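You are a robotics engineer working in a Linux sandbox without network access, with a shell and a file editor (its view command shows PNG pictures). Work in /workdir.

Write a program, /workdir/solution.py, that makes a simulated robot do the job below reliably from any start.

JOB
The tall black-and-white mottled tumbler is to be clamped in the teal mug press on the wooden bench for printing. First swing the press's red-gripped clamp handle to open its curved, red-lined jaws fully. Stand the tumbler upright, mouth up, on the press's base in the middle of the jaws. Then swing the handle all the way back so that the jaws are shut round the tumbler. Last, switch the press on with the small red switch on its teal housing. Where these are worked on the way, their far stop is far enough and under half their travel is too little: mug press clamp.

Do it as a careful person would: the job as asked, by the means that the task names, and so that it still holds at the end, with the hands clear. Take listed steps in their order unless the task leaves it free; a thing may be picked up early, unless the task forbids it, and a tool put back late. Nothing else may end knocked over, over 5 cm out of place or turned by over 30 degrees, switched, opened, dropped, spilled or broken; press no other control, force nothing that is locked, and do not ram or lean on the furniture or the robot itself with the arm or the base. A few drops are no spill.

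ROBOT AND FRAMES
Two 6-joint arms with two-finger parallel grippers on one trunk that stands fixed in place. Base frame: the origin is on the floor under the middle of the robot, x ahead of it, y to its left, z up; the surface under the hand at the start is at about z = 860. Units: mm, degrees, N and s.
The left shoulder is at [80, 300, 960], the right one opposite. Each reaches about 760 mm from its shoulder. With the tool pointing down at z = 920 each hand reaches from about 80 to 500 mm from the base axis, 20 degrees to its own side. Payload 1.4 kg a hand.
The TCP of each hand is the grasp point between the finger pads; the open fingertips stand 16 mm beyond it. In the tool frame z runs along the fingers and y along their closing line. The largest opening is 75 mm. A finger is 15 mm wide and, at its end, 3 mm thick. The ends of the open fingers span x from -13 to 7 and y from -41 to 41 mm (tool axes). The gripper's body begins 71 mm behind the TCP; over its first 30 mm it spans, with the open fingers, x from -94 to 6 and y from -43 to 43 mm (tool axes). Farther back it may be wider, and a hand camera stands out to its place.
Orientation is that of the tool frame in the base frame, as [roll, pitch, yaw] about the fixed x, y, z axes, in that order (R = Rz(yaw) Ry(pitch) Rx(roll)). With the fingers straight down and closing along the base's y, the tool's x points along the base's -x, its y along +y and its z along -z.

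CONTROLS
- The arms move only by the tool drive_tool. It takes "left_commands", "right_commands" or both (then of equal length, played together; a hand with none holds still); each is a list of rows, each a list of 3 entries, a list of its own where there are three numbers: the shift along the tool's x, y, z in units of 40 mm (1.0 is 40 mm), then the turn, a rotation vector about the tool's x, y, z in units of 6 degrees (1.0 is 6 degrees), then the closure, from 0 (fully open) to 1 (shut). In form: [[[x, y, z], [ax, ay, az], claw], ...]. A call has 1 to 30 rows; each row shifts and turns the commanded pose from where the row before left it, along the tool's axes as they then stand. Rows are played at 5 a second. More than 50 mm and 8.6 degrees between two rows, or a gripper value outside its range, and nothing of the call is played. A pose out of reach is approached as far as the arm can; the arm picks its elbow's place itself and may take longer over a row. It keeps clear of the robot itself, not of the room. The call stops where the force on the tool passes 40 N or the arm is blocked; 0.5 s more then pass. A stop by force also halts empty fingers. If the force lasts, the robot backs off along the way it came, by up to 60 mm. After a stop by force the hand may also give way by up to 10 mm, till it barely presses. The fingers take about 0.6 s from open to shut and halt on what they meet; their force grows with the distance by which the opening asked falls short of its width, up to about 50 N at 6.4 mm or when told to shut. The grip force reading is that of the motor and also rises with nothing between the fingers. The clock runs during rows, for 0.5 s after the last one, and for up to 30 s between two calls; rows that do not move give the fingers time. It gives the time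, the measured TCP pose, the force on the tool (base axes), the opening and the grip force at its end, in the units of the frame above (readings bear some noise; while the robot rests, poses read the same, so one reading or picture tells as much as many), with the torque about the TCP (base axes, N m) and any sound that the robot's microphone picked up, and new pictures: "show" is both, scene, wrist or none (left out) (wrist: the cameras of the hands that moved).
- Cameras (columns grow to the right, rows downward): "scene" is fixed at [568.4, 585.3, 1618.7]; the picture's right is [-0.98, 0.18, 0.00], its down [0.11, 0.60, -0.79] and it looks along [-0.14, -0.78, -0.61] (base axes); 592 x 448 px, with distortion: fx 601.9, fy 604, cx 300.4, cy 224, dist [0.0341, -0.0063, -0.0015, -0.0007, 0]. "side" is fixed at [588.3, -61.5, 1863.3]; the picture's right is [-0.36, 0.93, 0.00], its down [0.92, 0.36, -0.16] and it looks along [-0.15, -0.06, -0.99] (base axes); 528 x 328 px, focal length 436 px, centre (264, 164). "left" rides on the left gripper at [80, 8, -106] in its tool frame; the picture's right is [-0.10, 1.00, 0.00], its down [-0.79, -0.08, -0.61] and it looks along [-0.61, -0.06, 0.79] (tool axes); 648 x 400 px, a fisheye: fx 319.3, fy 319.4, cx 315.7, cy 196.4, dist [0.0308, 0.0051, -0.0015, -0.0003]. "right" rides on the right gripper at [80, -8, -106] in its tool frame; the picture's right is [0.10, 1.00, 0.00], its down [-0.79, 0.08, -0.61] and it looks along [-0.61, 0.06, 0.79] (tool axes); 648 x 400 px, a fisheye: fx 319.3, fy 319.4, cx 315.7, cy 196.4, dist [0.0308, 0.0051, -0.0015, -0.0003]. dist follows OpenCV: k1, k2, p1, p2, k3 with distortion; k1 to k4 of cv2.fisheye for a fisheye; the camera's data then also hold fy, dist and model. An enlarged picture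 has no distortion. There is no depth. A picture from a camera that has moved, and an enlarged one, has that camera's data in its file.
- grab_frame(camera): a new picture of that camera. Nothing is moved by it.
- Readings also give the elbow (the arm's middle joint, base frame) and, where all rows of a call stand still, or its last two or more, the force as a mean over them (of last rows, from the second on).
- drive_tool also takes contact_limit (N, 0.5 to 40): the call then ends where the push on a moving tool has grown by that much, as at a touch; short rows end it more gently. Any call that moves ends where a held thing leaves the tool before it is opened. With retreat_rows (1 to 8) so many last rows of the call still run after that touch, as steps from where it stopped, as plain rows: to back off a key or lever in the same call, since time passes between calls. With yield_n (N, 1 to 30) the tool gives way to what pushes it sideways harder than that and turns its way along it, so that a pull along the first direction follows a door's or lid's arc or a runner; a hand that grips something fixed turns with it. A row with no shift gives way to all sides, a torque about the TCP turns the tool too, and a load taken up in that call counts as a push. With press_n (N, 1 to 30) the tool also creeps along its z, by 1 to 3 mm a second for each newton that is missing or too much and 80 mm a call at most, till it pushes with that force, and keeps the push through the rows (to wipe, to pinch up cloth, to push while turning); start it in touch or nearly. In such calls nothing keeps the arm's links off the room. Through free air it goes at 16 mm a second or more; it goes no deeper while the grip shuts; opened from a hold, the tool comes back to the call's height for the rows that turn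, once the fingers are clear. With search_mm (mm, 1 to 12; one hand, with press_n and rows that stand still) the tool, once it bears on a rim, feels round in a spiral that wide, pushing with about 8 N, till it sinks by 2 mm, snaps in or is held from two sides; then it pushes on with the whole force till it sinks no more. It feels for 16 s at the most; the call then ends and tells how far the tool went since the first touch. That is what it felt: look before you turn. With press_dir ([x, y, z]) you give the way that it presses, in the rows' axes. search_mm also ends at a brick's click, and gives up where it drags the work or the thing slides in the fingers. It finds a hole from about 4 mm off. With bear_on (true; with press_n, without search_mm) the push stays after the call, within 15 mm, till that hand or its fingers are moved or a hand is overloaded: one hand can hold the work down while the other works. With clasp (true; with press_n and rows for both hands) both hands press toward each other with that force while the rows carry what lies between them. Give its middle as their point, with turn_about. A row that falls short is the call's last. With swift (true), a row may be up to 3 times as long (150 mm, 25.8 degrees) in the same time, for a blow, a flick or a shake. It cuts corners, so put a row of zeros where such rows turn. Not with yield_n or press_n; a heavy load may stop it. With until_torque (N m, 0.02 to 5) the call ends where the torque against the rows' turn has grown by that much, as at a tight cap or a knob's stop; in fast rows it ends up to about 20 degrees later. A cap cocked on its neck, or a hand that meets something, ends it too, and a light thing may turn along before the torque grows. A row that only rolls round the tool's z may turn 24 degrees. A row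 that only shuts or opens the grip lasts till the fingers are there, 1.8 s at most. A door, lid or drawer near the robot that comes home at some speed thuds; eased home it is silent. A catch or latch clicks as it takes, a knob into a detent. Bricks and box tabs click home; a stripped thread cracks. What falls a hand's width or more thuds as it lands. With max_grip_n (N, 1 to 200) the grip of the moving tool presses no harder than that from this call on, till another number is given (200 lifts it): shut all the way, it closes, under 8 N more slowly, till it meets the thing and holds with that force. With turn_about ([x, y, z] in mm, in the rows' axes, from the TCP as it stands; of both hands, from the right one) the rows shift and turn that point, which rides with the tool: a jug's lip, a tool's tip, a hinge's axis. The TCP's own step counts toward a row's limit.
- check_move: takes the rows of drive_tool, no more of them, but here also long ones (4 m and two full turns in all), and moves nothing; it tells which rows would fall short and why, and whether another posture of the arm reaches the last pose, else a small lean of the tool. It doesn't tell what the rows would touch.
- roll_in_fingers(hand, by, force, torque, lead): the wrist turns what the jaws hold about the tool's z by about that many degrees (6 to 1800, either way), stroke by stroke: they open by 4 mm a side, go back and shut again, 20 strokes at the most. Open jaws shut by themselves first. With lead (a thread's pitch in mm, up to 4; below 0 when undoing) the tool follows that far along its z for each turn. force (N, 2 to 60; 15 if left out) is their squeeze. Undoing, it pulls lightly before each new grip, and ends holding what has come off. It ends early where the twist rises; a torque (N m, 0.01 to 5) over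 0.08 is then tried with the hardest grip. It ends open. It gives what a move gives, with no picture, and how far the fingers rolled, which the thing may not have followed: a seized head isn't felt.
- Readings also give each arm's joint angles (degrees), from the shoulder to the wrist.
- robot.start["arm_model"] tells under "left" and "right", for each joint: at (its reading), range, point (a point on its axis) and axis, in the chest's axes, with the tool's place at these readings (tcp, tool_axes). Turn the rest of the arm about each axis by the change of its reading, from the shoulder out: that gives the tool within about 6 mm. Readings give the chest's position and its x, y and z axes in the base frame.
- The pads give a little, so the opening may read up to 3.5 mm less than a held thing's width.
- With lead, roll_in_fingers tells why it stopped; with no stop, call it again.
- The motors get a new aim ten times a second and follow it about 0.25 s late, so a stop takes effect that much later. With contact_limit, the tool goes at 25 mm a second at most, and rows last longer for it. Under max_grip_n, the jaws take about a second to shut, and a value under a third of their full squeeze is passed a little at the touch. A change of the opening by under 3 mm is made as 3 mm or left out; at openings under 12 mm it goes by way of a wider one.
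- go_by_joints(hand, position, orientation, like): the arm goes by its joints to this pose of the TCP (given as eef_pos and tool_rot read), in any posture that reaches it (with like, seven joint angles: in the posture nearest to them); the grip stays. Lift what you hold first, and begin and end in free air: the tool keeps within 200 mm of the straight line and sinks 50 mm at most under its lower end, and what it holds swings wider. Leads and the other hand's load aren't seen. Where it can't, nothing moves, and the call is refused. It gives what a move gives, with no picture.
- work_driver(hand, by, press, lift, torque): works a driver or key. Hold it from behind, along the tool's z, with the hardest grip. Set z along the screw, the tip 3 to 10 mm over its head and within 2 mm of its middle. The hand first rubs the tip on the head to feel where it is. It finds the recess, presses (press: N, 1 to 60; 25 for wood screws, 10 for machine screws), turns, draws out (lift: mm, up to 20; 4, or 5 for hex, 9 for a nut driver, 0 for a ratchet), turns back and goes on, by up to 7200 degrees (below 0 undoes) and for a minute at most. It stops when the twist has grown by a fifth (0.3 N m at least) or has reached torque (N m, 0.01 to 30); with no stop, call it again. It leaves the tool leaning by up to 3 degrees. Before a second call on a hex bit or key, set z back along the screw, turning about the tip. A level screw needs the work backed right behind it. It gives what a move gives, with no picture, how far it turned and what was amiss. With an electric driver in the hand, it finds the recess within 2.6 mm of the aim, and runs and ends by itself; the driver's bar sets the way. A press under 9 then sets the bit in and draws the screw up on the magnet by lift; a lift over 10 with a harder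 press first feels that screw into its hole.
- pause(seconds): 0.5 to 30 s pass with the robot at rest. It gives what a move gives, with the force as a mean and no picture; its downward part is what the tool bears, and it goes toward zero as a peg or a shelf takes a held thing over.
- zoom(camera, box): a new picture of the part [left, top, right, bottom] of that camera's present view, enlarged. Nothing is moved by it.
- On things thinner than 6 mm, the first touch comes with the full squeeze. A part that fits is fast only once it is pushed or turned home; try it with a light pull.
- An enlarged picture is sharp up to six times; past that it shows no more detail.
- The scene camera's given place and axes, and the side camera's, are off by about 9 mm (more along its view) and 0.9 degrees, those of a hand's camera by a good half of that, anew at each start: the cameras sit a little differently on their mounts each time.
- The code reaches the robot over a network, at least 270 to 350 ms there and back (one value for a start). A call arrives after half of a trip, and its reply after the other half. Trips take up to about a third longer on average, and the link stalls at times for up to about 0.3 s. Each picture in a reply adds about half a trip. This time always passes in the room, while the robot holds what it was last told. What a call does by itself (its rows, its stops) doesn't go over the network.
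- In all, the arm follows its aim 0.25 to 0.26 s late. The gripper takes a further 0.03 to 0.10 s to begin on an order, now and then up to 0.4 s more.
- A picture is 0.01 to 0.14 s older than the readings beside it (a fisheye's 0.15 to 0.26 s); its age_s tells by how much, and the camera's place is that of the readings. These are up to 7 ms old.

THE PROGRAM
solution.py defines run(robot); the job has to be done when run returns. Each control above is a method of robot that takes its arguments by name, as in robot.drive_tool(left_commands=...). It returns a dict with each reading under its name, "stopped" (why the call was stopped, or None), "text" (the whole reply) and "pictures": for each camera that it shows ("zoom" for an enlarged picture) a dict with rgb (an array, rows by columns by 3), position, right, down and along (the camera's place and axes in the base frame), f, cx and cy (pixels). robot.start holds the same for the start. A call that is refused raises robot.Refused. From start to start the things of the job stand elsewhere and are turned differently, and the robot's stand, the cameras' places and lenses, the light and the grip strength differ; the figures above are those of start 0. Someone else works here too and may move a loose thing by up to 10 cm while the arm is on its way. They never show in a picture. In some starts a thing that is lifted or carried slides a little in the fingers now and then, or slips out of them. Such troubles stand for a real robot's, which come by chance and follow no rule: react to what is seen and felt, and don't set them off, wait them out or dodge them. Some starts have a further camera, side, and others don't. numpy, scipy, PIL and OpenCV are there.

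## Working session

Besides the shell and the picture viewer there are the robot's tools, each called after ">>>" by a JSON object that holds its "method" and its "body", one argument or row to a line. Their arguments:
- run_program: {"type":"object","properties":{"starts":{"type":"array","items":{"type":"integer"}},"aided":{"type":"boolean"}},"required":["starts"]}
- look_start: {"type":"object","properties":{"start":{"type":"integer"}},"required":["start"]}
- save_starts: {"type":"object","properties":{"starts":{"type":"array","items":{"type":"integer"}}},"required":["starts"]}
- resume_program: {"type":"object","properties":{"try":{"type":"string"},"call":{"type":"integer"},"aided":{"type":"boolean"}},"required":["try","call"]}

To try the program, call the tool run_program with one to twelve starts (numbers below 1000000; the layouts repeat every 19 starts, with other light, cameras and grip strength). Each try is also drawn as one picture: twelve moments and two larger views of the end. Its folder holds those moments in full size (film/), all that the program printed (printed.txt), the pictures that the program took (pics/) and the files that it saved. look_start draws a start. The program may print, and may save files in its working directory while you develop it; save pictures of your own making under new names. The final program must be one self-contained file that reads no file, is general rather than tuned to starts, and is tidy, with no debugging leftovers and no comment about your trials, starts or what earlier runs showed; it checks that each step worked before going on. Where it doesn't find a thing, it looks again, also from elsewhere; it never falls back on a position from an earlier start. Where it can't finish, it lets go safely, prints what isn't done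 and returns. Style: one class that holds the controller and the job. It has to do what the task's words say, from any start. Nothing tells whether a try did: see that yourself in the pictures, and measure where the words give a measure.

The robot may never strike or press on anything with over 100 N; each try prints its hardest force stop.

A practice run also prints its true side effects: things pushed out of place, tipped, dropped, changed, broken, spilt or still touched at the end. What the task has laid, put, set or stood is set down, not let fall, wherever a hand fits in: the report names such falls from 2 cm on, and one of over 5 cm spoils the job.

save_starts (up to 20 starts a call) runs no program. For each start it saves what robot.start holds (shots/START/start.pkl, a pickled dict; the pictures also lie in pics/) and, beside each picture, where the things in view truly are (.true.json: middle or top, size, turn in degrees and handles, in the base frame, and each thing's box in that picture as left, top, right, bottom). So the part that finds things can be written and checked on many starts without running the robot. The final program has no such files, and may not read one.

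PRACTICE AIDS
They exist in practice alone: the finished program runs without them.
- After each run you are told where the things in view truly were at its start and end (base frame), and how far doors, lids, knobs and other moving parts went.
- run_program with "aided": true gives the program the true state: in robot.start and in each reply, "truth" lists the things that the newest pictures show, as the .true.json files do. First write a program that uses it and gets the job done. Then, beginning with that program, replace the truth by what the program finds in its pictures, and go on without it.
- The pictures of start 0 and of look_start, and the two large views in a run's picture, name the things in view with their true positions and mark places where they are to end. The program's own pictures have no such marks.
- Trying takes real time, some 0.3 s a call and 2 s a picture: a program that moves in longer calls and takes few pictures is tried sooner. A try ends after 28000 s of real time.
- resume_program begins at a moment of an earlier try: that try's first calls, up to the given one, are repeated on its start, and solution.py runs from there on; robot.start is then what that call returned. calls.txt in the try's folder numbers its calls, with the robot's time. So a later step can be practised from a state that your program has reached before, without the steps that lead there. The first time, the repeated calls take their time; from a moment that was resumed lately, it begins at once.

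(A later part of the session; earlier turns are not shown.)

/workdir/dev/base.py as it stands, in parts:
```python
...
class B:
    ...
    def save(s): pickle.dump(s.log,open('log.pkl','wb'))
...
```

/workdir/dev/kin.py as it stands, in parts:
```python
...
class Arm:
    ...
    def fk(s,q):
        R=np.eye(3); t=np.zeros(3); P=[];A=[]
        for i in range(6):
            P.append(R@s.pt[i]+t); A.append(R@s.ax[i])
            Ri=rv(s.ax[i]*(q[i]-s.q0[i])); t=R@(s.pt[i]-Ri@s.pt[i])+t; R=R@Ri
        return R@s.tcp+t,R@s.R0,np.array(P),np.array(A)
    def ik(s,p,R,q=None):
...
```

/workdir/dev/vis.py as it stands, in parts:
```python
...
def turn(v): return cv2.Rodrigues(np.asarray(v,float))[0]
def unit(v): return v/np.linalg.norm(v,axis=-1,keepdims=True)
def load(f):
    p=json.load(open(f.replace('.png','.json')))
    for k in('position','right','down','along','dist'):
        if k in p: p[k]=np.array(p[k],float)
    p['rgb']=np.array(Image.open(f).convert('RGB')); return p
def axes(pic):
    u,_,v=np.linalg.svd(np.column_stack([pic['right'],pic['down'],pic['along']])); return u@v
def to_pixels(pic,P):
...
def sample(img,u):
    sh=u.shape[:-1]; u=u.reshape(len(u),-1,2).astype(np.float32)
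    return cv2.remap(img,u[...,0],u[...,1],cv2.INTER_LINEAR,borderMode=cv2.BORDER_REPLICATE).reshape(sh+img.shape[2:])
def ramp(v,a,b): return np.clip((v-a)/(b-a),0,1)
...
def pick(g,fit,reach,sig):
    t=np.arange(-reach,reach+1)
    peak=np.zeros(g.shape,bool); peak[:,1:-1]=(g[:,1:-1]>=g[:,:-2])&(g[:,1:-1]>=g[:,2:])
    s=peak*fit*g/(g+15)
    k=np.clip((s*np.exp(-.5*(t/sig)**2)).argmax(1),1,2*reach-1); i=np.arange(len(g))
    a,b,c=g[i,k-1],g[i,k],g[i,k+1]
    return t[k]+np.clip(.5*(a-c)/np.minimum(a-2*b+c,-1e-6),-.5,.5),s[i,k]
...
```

View /tmp/a.png

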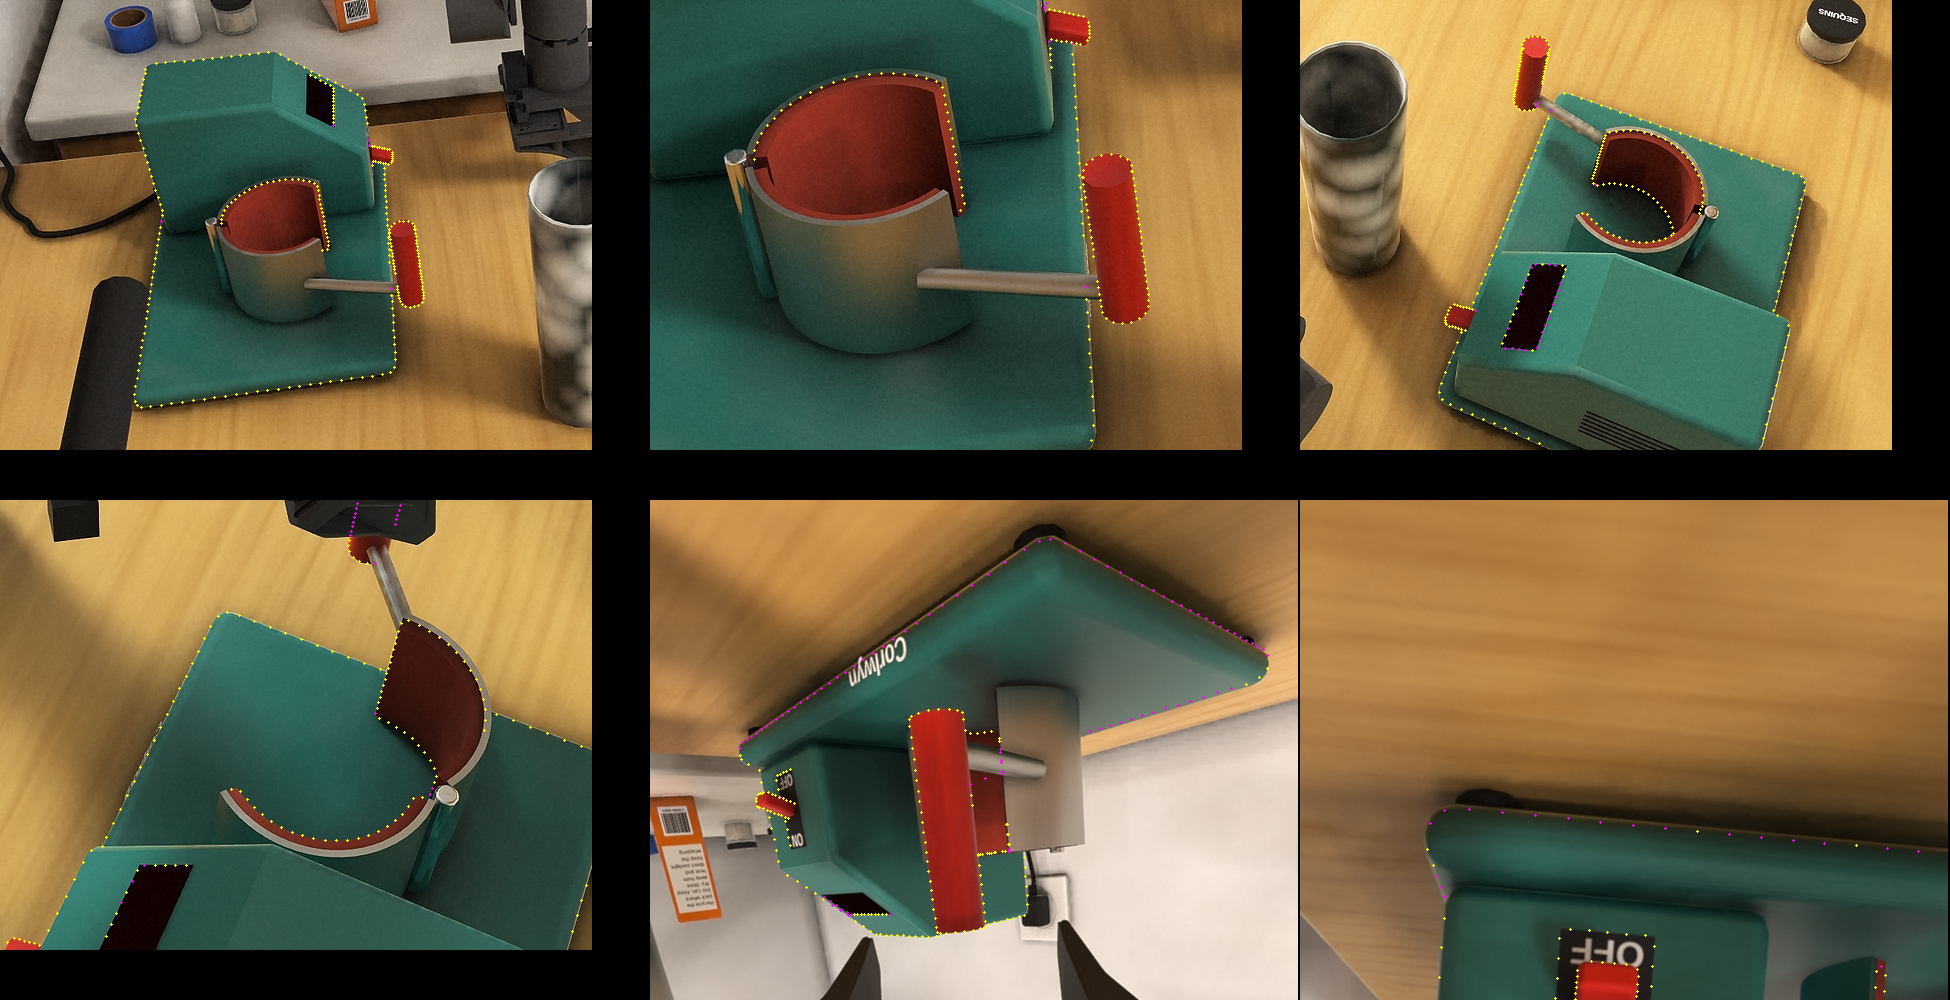

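```bash
cd /workdir
python - <<'E'
import sys; sys.path.insert(0,'dev')
from vis import *
fs=['shots/0/pics/000_right.png','shots/3/pics/000_right.png','runs/007_start12/pics/003_right.png','shots/7/pics/000_right.png']
ims=[]
for f in fs:
    im=load(f)['rgb'][200:400,124:524].astype(float); im=(255*(im/255)**.6).astype(np.uint8)
    ims.append(cv2.resize(im,None,fx=2.2,fy=2.2,interpolation=cv2.INTER_CUBIC))
Image.fromarray(np.vstack([np.hstack(ims[:2]),np.hstack(ims[2:])])).save('/tmp/a.png')
E
ls runs/004_start13/pics | tr '\n' ' ' | head -c 900
```

```text
000_left.json 000_left.png 000_right.json 000_right.png 000_scene.json 000_scene.png 000_side.json 000_side.png 003_left.json 003_left.png 005_zoom.json 005_zoom.png 006_left.json 006_left.png 007_zoom.json 007_zoom.png 008_left.json 008_left.png 008_scene.json 008_scene.png 009_left.json 009_left.png 009_scene.json 009_scene.png 010_scene.json 010_scene.png 011_scene.json 011_scene.png 012_scene.json 012_scene.png 013_scene.json 013_scene.png 014_scene.json 014_scene.png 015_scene.json 015_scene.png 016_scene.json 016_scene.png 017_scene.json 017_scene.png 018_scene.json 018_scene.png 019_scene.json 019_scene.png 020_scene.json 020_scene.png 021_scene.json 021_scene.png 022_left.json 022_left.png 022_scene.json 022_scene.png 023_left.json 023_left.png 023_scene.json 023_scene.png 024_zoom.json 024_zoom.png 025_zoom.json 025_zoom.png 027_right.json 027_right.png 029_zoom.json 029_zoom.pn
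```

View /tmp/a.png

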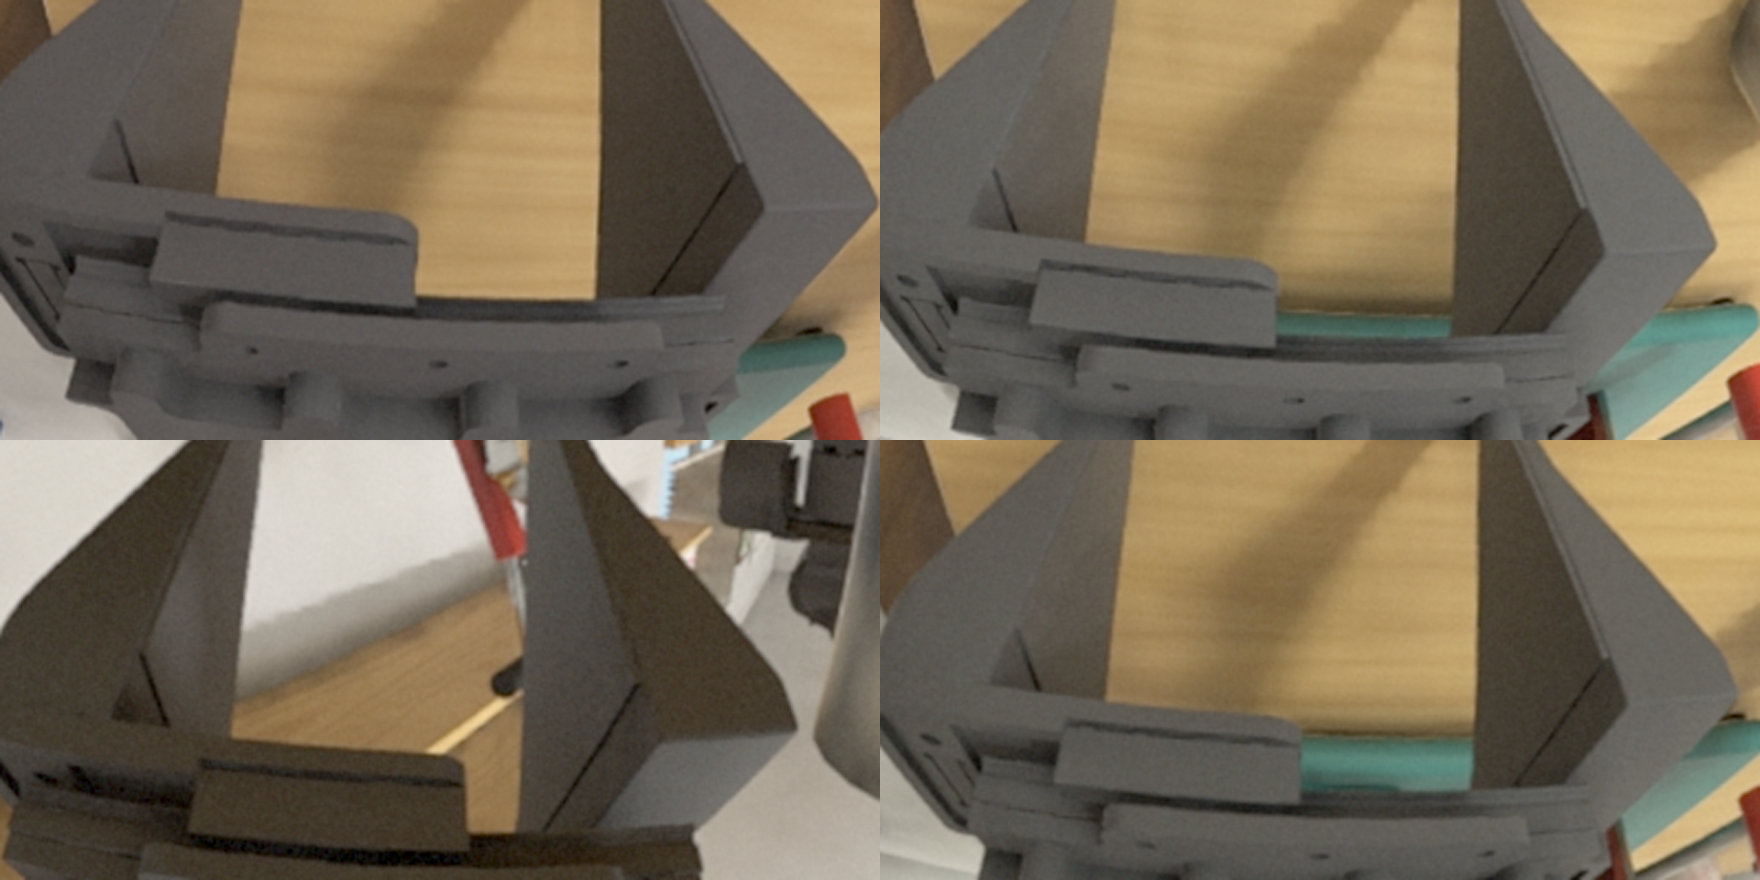

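```bash
cd /workdir; cat > dev/cal3.py <<'E'
import sys; sys.path.insert(0,'dev')
from vis import *
from scipy.optimize import least_squares
# finger silhouettes as points; model = three straight edges per finger
items=[]
for s in range(19):
    st=pickle.load(open(f'shots/{s}/start.pkl','rb'))
    for h in('right','left'):
        items.append((st['pictures'][h],np.array(st[h+'_eef_pos']),Rotation.from_euler('xyz',st[h+'_tool_rot'],degrees=True).as_matrix(),st[h+'_opening'],h))
pic,p,R,op,h=items[0]
print(R.T@(pic['position']-p),R.T@axes(pic))
ims=[]
for k in(0,6,14,20):
    pic,p,R,op,h=items[k]; im=pic['rgb'][160:260,190:450].astype(float); im=(255*(im/255)**.6).astype(np.uint8); im=cv2.resize(im,None,fx=3.4,fy=3.4,interpolation=cv2.INTER_CUBIC)
    for y in(-1,1):
        for x in(-13,0,7):
            for z in(16,0):
                u=to_pixels(pic,(p+R@[x,y*op/2,z]-pic['position'])@axes(pic)); cv2.circle(im,tuple(((u-[190,160]+.5)*3.4).astype(int).tolist()),2,(255,0,0) if x else (0,0,255),-1)
    ims.append(im)
Image.fromarray(np.vstack([np.hstack(ims[:2]),np.hstack(ims[2:])])).save('/tmp/a.png')
E
python dev/cal3.py
```

```text
[  79.46255367   -8.20009721 -106.05730041] [[ 9.73077563e-02 -7.87525786e-01 -6.08551014e-01]
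 [ 9.95254018e-01  7.65060820e-02  6.01353415e-02]
 [-8.00278237e-04 -6.11514477e-01  7.91232838e-01]]
```

View /tmp/a.png

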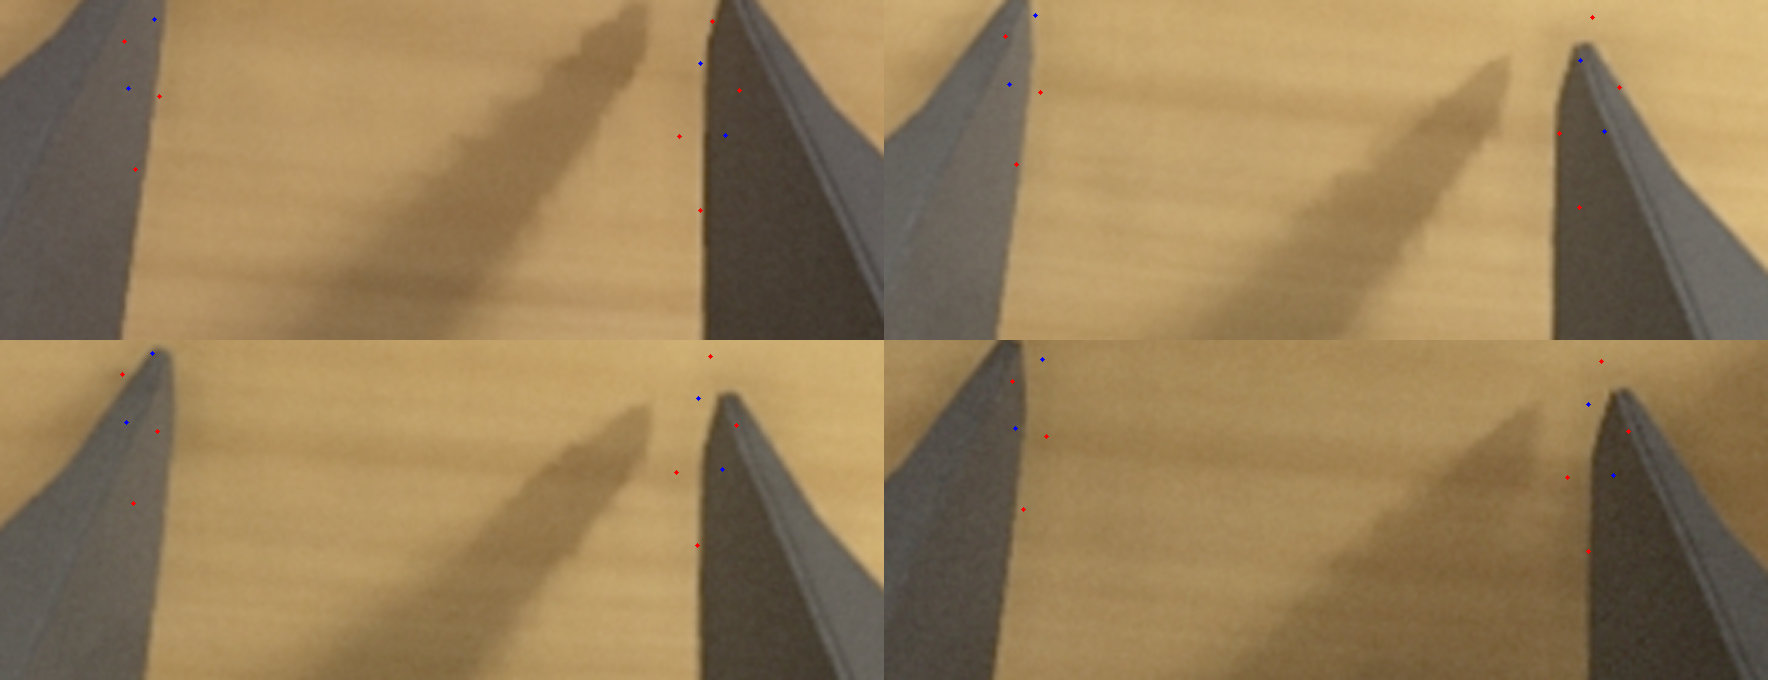

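```bash
cd /workdir; cat > dev/cal3.py <<'E'
import sys; sys.path.insert(0,'dev')
from vis import *
from scipy.optimize import least_squares
from scipy.sparse import lil_matrix
items=[]
for s in range(19):
    st=pickle.load(open(f'shots/{s}/start.pkl','rb'))
    for h in('right','left'):
        pic=st['pictures'][h]; R=Rotation.from_euler('xyz',st[h+'_tool_rot'],degrees=True).as_matrix()
        items.append((pic,R.T@(pic['position']-st[h+'_eef_pos']),R.T@axes(pic),st[h+'_opening'],s*2+(h=='left')))
for run,s in(('007_start12',12),('003_start0',0),('004_start13',13)):
    seen=set()
    for tag,h,cmd,L in pickle.load(open(f'runs/{run}/log.pkl','rb')):
        if h in('left','right') and h in L.get('pictures',{}) and cmd is not None and L[h+'_gripper_force']<3:
            key=(h,round(L[h+'_opening']/6))
            if key in seen or L[h+'_opening']<15: continue
            seen.add(key); pic=L['pictures'][h]; R=Rotation.from_euler('xyz',L[h+'_tool_rot'],degrees=True).as_matrix()
            items.append((pic,R.T@(pic['position']-L[h+'_eef_pos']),R.T@axes(pic),L[h+'_opening'],s*2+(h=='left'))); print(run,tag,key)
p0=np.array([-38,-8,7,-1.5,2,3,6,8,-3,18,28.]); names='a3 a1 z1 a0 b0 t0 b2 t2 z2 b3 t3'.split()
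def poly(p,op):
    a3,a1,z1,a0,b0,t0,b2,t2,z2,b3,t3=p
    V=np.array([(a3,0,-45),(a1,0,z1),(a0,0,16),(b0,0,16),(b0,t0,16),(b2,t2,z2),(b3,t3,-45)]); N=(14,5,0,2,8,12)
    P=np.vstack([V[i]+(V[i+1]-V[i])*((np.arange(n)+.5)/max(n,1))[:,None] for i,n in enumerate(N)]); T=np.vstack([np.tile(V[i+1]-V[i],(n,1)) for i,n in enumerate(N)])
    P=P+[0,op/2,0]; return np.vstack([P,P*[1,-1,1]]),np.vstack([T,-T*[1,-1,1]])
def pix(it,x,P): return to_pixels(it[0],(P-it[1]-x[:3])@(turn(x[3:]/100)@it[2]))
X=np.zeros((38,6)); p=p0.copy()
for reach in(16,12,8,5,3,3):
    D=[]
    for it in items:
        P,T=poly(p,it[3]); x=X[it[4]]; u=pix(it,x,P); t=unit(pix(it,x,P+.01*unit(T))-u); n=np.stack([t[:,1],-t[:,0]],1)
        img=it[0].setdefault('smooth',cv2.GaussianBlur(it[0]['rgb'].astype(np.float32),(0,0),.7))
        tt=np.arange(-reach-3,reach+4); c=sample(img,u[:,None]+tt[None,:,None]*n[:,None]); g=np.linalg.norm(c[:,2:]-c[:,:-2],axis=2)[:,2:-2]
        a,b=c[:,:-6].mean(2),c[:,6:].mean(2); fit=ramp(b/(a+5),1.2,1.6)*ramp(a,110,80)
        off,w=pick(g,fit,reach,reach); D.append((u+off[:,None]*n,n,w*(w>.2)))
    def res(v):
        p=v[:11]; X=v[11:].reshape(-1,6)
        r=[((pix(it,X[it[4]],poly(p,it[3])[0])-tg)*n).sum(1)*w for it,(tg,n,w) in zip(items,D)]
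        r=np.concatenate(r); sc=max(.5,reach/5); r=np.sign(r)*np.sqrt(np.log1p((r/sc)**2))*.7
        return np.r_[r,(X/[3,3,3,.55,.55,.55]).ravel(),(p-p0)/10]
    m=len(D[0][2]); sp=lil_matrix((m*len(items)+228+11,239)); sp[:m*len(items),:11]=1
    for i,it in enumerate(items): sp[i*m:(i+1)*m,11+6*it[4]:17+6*it[4]]=1
    for i in range(228): sp[m*len(items)+i,11+i]=1
    for i in range(11): sp[m*len(items)+228+i,i]=1
    from scipy.optimize._numdiff import approx_derivative
    v=np.r_[p,X.ravel()]
    for k in range(6):
        J=approx_derivative(res,v,method='2-point',abs_step=1e-4,sparsity=sp).toarray(); r=res(v); v=v-np.linalg.solve(J.T@J+1e-3*np.eye(239),J.T@r)*.7
    p=v[:11]; X=v[11:].reshape(-1,6)
    rr=np.concatenate([abs(((pix(it,X[it[4]],poly(p,it[3])[0])-tg)*n).sum(1))[w>0] for it,(tg,n,w) in zip(items,D)])
    print(reach,np.median(rr).round(2),np.percentile(rr,90).round(2),len(rr)/m/len(items))
print(dict(zip(names,p.round(1))),'\nmean',X.mean(0).round(2),'sd',X.std(0).round(2))
ims=[]
for k in(0,6,14,20,38,39):
    it=items[k]; im=it[0]['rgb'][140:320,130:520].astype(float); im=(255*(im/255)**.6).astype(np.uint8); im=cv2.resize(im,None,fx=2,fy=2,interpolation=cv2.INTER_CUBIC)
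    for u in pix(it,X[it[4]],poly(p,it[3])[0]): cv2.circle(im,tuple(((u-[130,140]+.5)*2).astype(int).tolist()),1,(255,0,0),-1)
    ims.append(im)
Image.fromarray(np.vstack([np.hstack(ims[i:i+2]) for i in(0,2,4)])).save('/tmp/a.png')
E
python dev/cal3.py
```

```text
007_start12 pre ('right', 9)
003_start0 horiz ('right', 13)
003_start0 look ('left', 13)
004_start13 look ('left', 12)
004_start13 pre ('left', 9)
004_start13 up ('right', 12)
004_start13 pre ('right', 7)
16 0.78 2.51 0.6934959349593496
12 0.4 1.12 0.8970189701897019
8 0.26 0.79 0.9046070460704608
5 0.19 0.68 0.8989159891598917
3 0.15 0.59 0.8959349593495936
3 0.15 0.58 0.8929539295392953
{'a3': np.float64(-47.9), 'a1': np.float64(-15.6), 'z1': np.float64(4.1), 'a0': np.float64(-4.6), 'b0': np.float64(6.7), 't0': np.float64(2.7), 'b2': np.float64(8.2), 't2': np.float64(6.5), 'z2': np.float64(-12.8), 'b3': np.float64(8.7), 't3': np.float64(19.3)} 
mean [ 0.07  0.52  0.77 -0.03  0.02 -0.08] sd [4.27 2.82 5.07 0.49 0.36 0.31]
```

View /tmp/a.png

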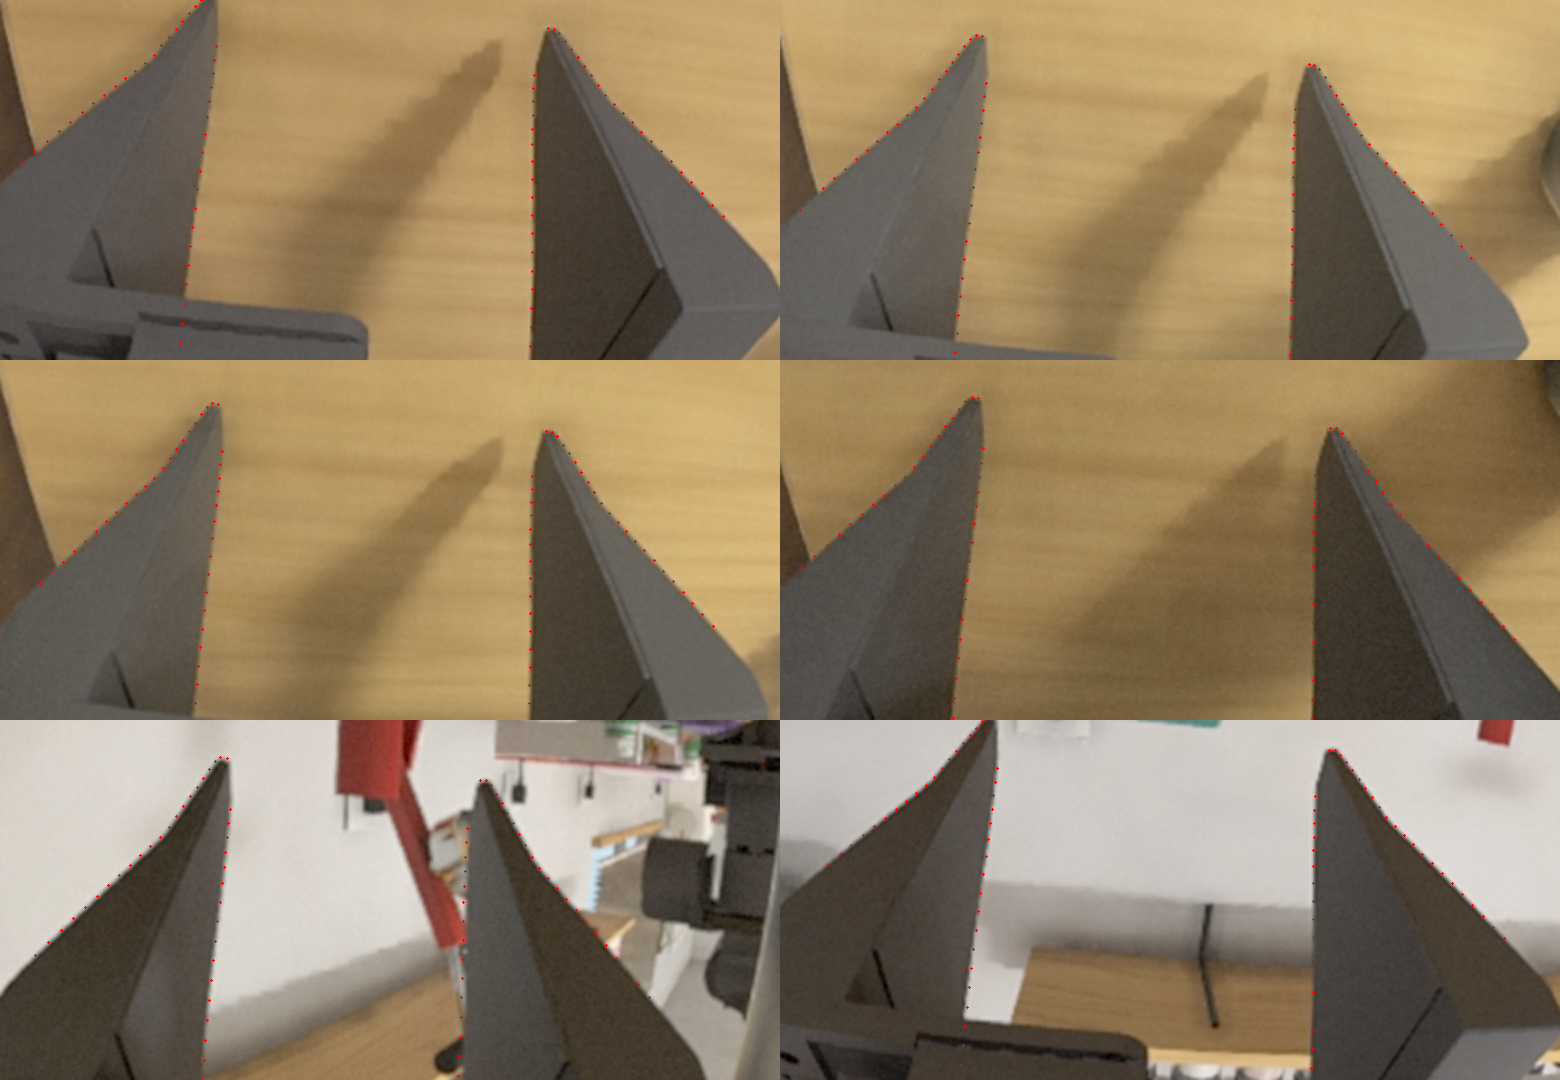

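```bash
cd /workdir
cat > dev/lag.py <<'E'
import sys; sys.path.insert(0,'dev')
from kin import *
np.set_printoptions(precision=2,suppress=True,linewidth=200,formatter={'float':lambda v:'%6.2f'%v})
for run,s in(('003_start0',0),('004_start13',13),('005_start0',0),('007_start12',12)):
    st=pickle.load(open(f'shots/{s}/start.pkl','rb')); A={h:Arm(st,h) for h in('left','right')}
    prev={h:np.radians(st[h+'_joint angles'])[[0,1,3,4,5,6]] for h in A}; print(run); n=0
    for tag,h,cmd,L in pickle.load(open(f'runs/{run}/log.pkl','rb')):
        if h!='right' or cmd is None: continue
        q=np.radians(L[h+'_joint angles'])[[0,1,3,4,5,6]]; qc,e=A[h].ik(*cmd,q)
        if L['stopped']: break
        if not tag.startswith(('F','a1','a2','a3','a4','a5')) and n<13: print('%7s'%tag[:7],np.degrees(q-prev[h]).round(1),np.degrees(qc-q)); n+=1
        prev[h]=q
E
python dev/lag.py
```

```text
003_start0
   null [  0.00   0.00   0.00   0.00   0.00   0.00] [  0.00  -0.01   0.01  -0.00  -0.00   0.01]
   null [  0.00   0.00   0.00   0.00   0.00   0.00] [  0.00  -0.01   0.01  -0.00  -0.00   0.01]
     up [  0.20 -15.30  -5.50  11.70   0.30   0.20] [  0.11  -0.25  -0.79   0.63   0.10   0.01]
  horiz [  0.00 -42.30  62.70 -82.20  -0.10   0.00] [  0.12  -0.44   0.64  -0.81   0.21   0.01]
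   null [  0.00   0.00   0.00   0.00   0.10  -0.10] [  0.12  -0.44   0.64  -0.81   0.11   0.11]
   null [  0.00   0.00   0.00   0.00   0.00   0.00] [  0.12  -0.44   0.64  -0.81   0.11   0.11]
    y+1 [  0.20  -0.10   0.00   0.00   0.00   0.10] [  0.21  -0.34   0.64  -0.81   0.39   0.10]
    y+1 [  0.20   0.00   0.20  -0.30   0.20   0.00] [  0.30  -0.33   0.44  -0.52   0.46   0.19]
    y+1 [  0.40   0.00   0.00  -0.20   0.40   0.00] [  0.19  -0.33   0.44  -0.32   0.34   0.28]
    y+1 [  0.20   0.00   0.00   0.00   0.20   0.00] [  0.29  -0.32   0.44  -0.32   0.42   0.37]
    y+2 [  0.70   0.00   0.00   0.00   0.70   0.20] [  0.17  -0.30   0.43  -0.32   0.28   0.35]
    y+2 [  0.50   0.00   0.00   0.00   0.30   0.10] [  0.26  -0.28   0.42  -0.33   0.54   0.43]
    y+2 [  0.50   0.00   0.00   0.00   0.50   0.20] [  0.34  -0.26   0.40  -0.34   0.59   0.42]
004_start13
     up [ -4.80 -14.70  -6.50  11.60  -0.50  -4.70] [ -0.13  -0.64  -0.19   0.46  -0.09  -0.15]
     up [ -2.00 -30.40  40.00 -49.10  -4.50   0.00] [ -0.11  -0.41   0.68  -0.95  -0.14   0.32]
    pre [  8.60  32.50 -18.10 -12.70   6.50   6.00] [  0.35   0.70  -0.81  -0.48   0.25   0.21]
    pre [  0.00  10.80  -9.60  -1.10   0.00   0.00] [  0.14   0.71  -0.85  -0.54   0.10   0.07]
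     at [  0.10   2.80  -3.80   0.10   0.00   0.00] [ -0.01   0.74  -0.82   0.30   0.06   0.03]
   grip [ -0.10   0.10  -0.20   0.00   0.00   0.00] [  0.09   0.64  -0.63   0.30   0.06   0.03]
   lift [  0.00   0.00  -0.10   0.30   0.00   0.00] [  0.09   0.35  -1.05   0.81   0.06   0.03]
   lift [  0.00   0.00  -0.80   0.70   0.00   0.00] [  0.09   0.08  -0.80   0.93   0.06   0.03]
   lift [  0.00   0.00  -0.50   0.80   0.00   0.00] [  0.09  -0.19  -0.85   0.94   0.06   0.03]
   lift [  0.00   0.00  -0.40   0.90   0.00   0.00] [  0.09  -0.42  -1.04   0.87   0.06   0.03]
   lift [  0.00   0.00  -0.60   0.70   0.00   0.00] [  0.09  -0.66  -1.03   1.00   0.06   0.03]
   lift [  0.00  -0.10  -0.80   1.00   0.00   0.00] [  0.09  -0.79  -0.83   0.82   0.06   0.03]
   lift [  0.00  -0.20  -0.70   0.80   0.00   0.00] [  0.09  -0.80  -0.75   0.86   0.06   0.03]
005_start0
     up [  0.20 -15.00  -5.90  12.20   0.40   0.10] [  0.11  -0.55  -0.40   0.14  -0.00   0.11]
     up [  0.00 -37.00  50.60 -63.80   0.00   0.00] [  0.11  -0.52   0.65  -0.74   0.01   0.11]
    pre [ 12.30  38.20 -22.10 -25.00 -20.80  -7.80] [  0.22   0.77  -0.90  -0.07  -0.35  -0.19]
     at [  3.30  13.80 -13.60  -1.00   2.40   0.80] [  0.12   0.93  -0.94   0.20   0.23   0.24]
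   grip [  0.10   0.20  -0.10   0.10  -0.50   0.10] [  0.02   0.72  -0.84   0.11   0.72   0.14]
  relax [ -0.20  -0.20  -0.10   0.90  -0.40  -0.40] [  0.24   0.20  -0.06  -0.70   0.39   0.39]
    rel [  0.70  -0.40   0.00   1.00  -0.50   0.20] [ -0.46   0.60  -0.07  -1.70   0.89   0.19]
   grip [ -0.70   0.10  -0.20  -0.50   0.70  -0.10] [  0.24   0.49   0.15  -1.20   0.19   0.29]
     a0 [ -0.80  -1.90   2.80  -0.20  -1.90  -0.70] [ -1.72  -2.53   1.59   4.10   0.99  -0.33]
  relax [  0.30   0.10   0.00  -0.20  -0.20   0.10] [ -0.32  -0.11  -0.02   0.29   0.25  -0.10]
    rel [ -0.20   0.00   0.00   0.00   0.00   0.00] [ -0.12  -0.11  -0.02   0.29   0.25  -0.10]
    off [ -4.60 -14.10  13.30   3.70  -1.00  -1.50] [ -0.08  -0.83   0.40   0.33   0.04   0.21]
007_start12
     up [ -0.10 -15.30  -6.20  12.20   0.30  -0.10] [  0.27  -0.37  -0.14   0.02   0.10   0.27]
     up [  0.10 -34.00  45.70 -56.80  -0.30   0.10] [  0.16  -0.20   0.43  -0.63   0.37   0.18]
    pre [  6.60  35.00 -28.40  -1.60 -39.50 -28.60] [  0.42   0.47  -0.79   0.81  -0.29  -0.40]
     at [  6.30  10.20  -6.70  -5.50   3.90   4.30] [  0.24   0.42  -0.57  -0.38   0.54   0.21]
   grip [  0.00   0.20  -0.70   0.20   0.20  -0.90] [  0.24   0.22   0.13  -0.57   0.34   1.11]
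  relax [  0.00   0.00  -0.40   0.70  -0.20  -0.10] [ -0.05  -0.10   0.52  -0.80   0.11   0.10]
    rel [ -0.10   0.00   0.00  -0.20   0.00   0.00] [  0.05  -0.10   0.52  -0.60   0.11   0.10]
   grip [  0.10   0.00   0.00   0.10   0.00   0.00] [ -0.05  -0.10   0.52  -0.70   0.12   0.10]
     a0 [ -0.80  -0.10   0.50  -0.40  -1.80  -1.70] [ -0.62  -0.30   0.93  -0.64  -1.96  -0.19]
  relax [  0.00   0.00  -0.10   0.00   0.00   0.00] [ -0.06  -0.03   0.10  -0.06  -0.10  -0.01]
    rel [  0.10   0.00   0.00   0.00   0.10   0.10] [ -0.16  -0.04   0.10  -0.06  -0.20  -0.11]
    off [ -5.60  -8.10   6.20   4.30  -5.40  -4.40] [ -0.03  -0.71   0.92  -0.13  -0.47   0.20]
```

```bash
cd /workdir; python - <<'E'
import sys; sys.path.insert(0,'dev')
from kin import *
import json
np.set_printoptions(precision=2,suppress=True,linewidth=200)
for s in(0,9):
    st=pickle.load(open(f'shots/{s}/start.pkl','rb')); m=st['arm_model']['right']
    print(st['chest position'],{k:np.array(v).tolist() for k,v in m.items()})
a=Arm(st,'right'); p,R,P,A=a.fk(np.zeros(6)); print(p,R,P,A,sep='\n')
seen={}
for s in range(19):
    T={}
    for c in('scene','side','right','left'):
        for t in json.load(open(f'shots/{s}/pics/000_{c}.true.json'))['things']:
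            c=t.get('centre')
            if c and 'size' in t and 250<c[0]<760 and -560<c[1]<260 and c[2]>850 and t['name'] not in('tall tumbler','mug press'): seen.setdefault((t['name'],tuple(c),tuple(t['size'])),set()).add(s)
for k,v in sorted(seen.items()): print(k,v)
print([ (pickle.load(open(f'shots/{s}/start.pkl','rb'))['chest position']) for s in range(0,19,3)])
E
```

```text
[0.0, -0.1, 959.7] {'at': [-0.29, 26.61, 0.0, 93.2, 59.7, 89.64, -0.2], 'range': [[-148.0, 173.0], [-88.0, 118.0], [0.0, 0.0], [2.0, 175.0], [-88.0, 88.0], [2.0, 178.0], [-118.0, 118.0]], 'point': [[60.0, -300.0, -40.9], [80.0, -300.1, 0.0], [80.0, -300.1, 0.0], [198.3, -300.7, 236.0], [440.7, -301.9, 166.3], [480.8, -302.1, 92.6], [441.6, -301.7, 57.0]], 'axis': [[0.0, 0.0, 1.0], [0.0051, 1.0, 0.0], [0.0, 0.0, 0.0], [0.0051, 1.0, 0.0], [0.0051, 1.0, 0.0], [-1.0, 0.0051, -0.0084], [0.0084, 0.0062, -0.9999]], 'slides': [False, False, False, False, False, False, False], 'tcp': [398.7, -300.8, -74.4], 'tool_axes': [[-1.0, 0.0015, -0.0084], [0.0015, 1.0, 0.0062], [0.0084, 0.0062, -0.9999]]}
[0.1, -0.1, 960.1] {'at': [-0.16, 51.93, 0.0, 49.66, 77.7, 90.26, 0.19], 'range': [[-148.0, 173.0], [-88.0, 118.0], [0.0, 0.0], [2.0, 175.0], [-88.0, 88.0], [2.0, 178.0], [-118.0, 118.0]], 'point': [[60.0, -300.0, -40.9], [80.0, -300.0, 0.0], [80.0, -300.0, 0.0], [287.8, -300.6, 162.8], [539.9, -301.3, 172.3], [580.3, -301.5, 98.8], [541.2, -301.5, 63.0]], 'axis': [[0.0, 0.0, 1.0], [0.0029, 1.0, 0.0], [0.0, 0.0, 0.0], [0.0029, 1.0, 0.0], [0.0029, 1.0, 0.0], [-0.9999, 0.0028, -0.0122], [0.0122, -0.0046, -0.9999]], 'slides': [False, False, False, False, False, False, False], 'tcp': [498.8, -301.9, -68.5], 'tool_axes': [[-0.9999, 0.0062, -0.0122], [0.0063, 1.0, -0.0046], [0.0122, -0.0046, -0.9999]]}
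[  64.2  -133.81 1543.13]
[[ 1. -0.  0.]
 [-0.  0.  1.]
 [-0. -1.  0.]]
[[  60.1  -300.1   919.2 ]
 [  80.1  -300.04  960.1 ]
 [  80.07 -300.04 1224.08]
 [  20.11 -300.   1469.13]
 [ -19.37 -300.08 1543.13]
 [  20.17 -264.77 1543.07]]
[[ 0.  0.  1.]
 [ 0.  1.  0.]
 [ 0.  1. -0.]
 [ 0.  1. -0.]
 [ 1. -0. -0.]
 [ 0.  1.  0.]]
('badge blank', (440.0, 100.0, 864.0), (58.0, 58.0, 8.0)) {1, 2, 3, 5, 6, 7, 8, 10, 11, 12, 15, 16, 17}
('badge blank', (490.0, 100.0, 864.0), (58.0, 58.0, 8.0)) {0, 4, 9, 13, 14, 18}
('badge blank', (515.0, 100.0, 864.0), (58.0, 58.0, 8.0)) {1, 2, 3, 5, 6, 7, 8, 10, 11, 12, 15, 16, 17}
('badge blank', (565.0, 100.0, 864.0), (58.0, 58.0, 8.0)) {0, 4, 9, 13, 14, 18}
('badge blank', (590.0, 100.0, 864.0), (58.0, 58.0, 8.0)) {1, 2, 3, 5, 6, 7, 8, 10, 11, 12, 15, 16, 17}
('badge blank', (640.0, 100.0, 864.0), (58.0, 58.0, 8.0)) {0, 4, 9, 13, 14, 18}
('badge press', (635.0, 230.0, 922.0), (150.0, 340.0, 125.0)) {1, 2, 3, 5, 6, 7, 8, 10, 11, 12, 15, 16, 17}
('badge press', (685.0, 230.0, 922.0), (150.0, 340.0, 125.0)) {0, 4, 9, 13, 14, 18}
[[0.0, -0.1, 959.7], [-0.1, 0.0, 959.9], [-0.1, 0.1, 960.0], [0.1, -0.1, 960.1], [0.1, 0.1, 959.8], [0.1, 0.1, 960.0], [-0.0, -0.2, 959.8]]
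```

```bash
cd /workdir; python - <<'E'
import sys; sys.path.insert(0,'dev')
from vis import *
rows=[]
for cam,half in(('scene',90),('side',55)):
    ims=[]
    for s in range(20):
        if s==19: ims.append(np.zeros((180,180,3),np.uint8)); continue
        pic=load(f'shots/{s}/pics/000_{cam}.png'); T=[t for c in('scene','side','right') for t in json.load(open(f'shots/{s}/pics/000_{c}.true.json'))['things'] if t['name']=='tall tumbler'][0]
        u=to_pixels(pic,(np.array(T['centre'])-pic['position'])@axes(pic))
        im=cv2.resize(cv2.getRectSubPix(pic['rgb'],(2*half,2*half),tuple(u.tolist())),(180,180),interpolation=cv2.INTER_CUBIC); cv2.putText(im,str(s),(2,14),0,.5,(0,255,0)); ims.append(im)
    rows+=[np.hstack(ims[:10]),np.hstack(ims[10:])]
Image.fromarray(np.vstack(rows)).save('/tmp/a.png')
E
```

```text
(no output)
```

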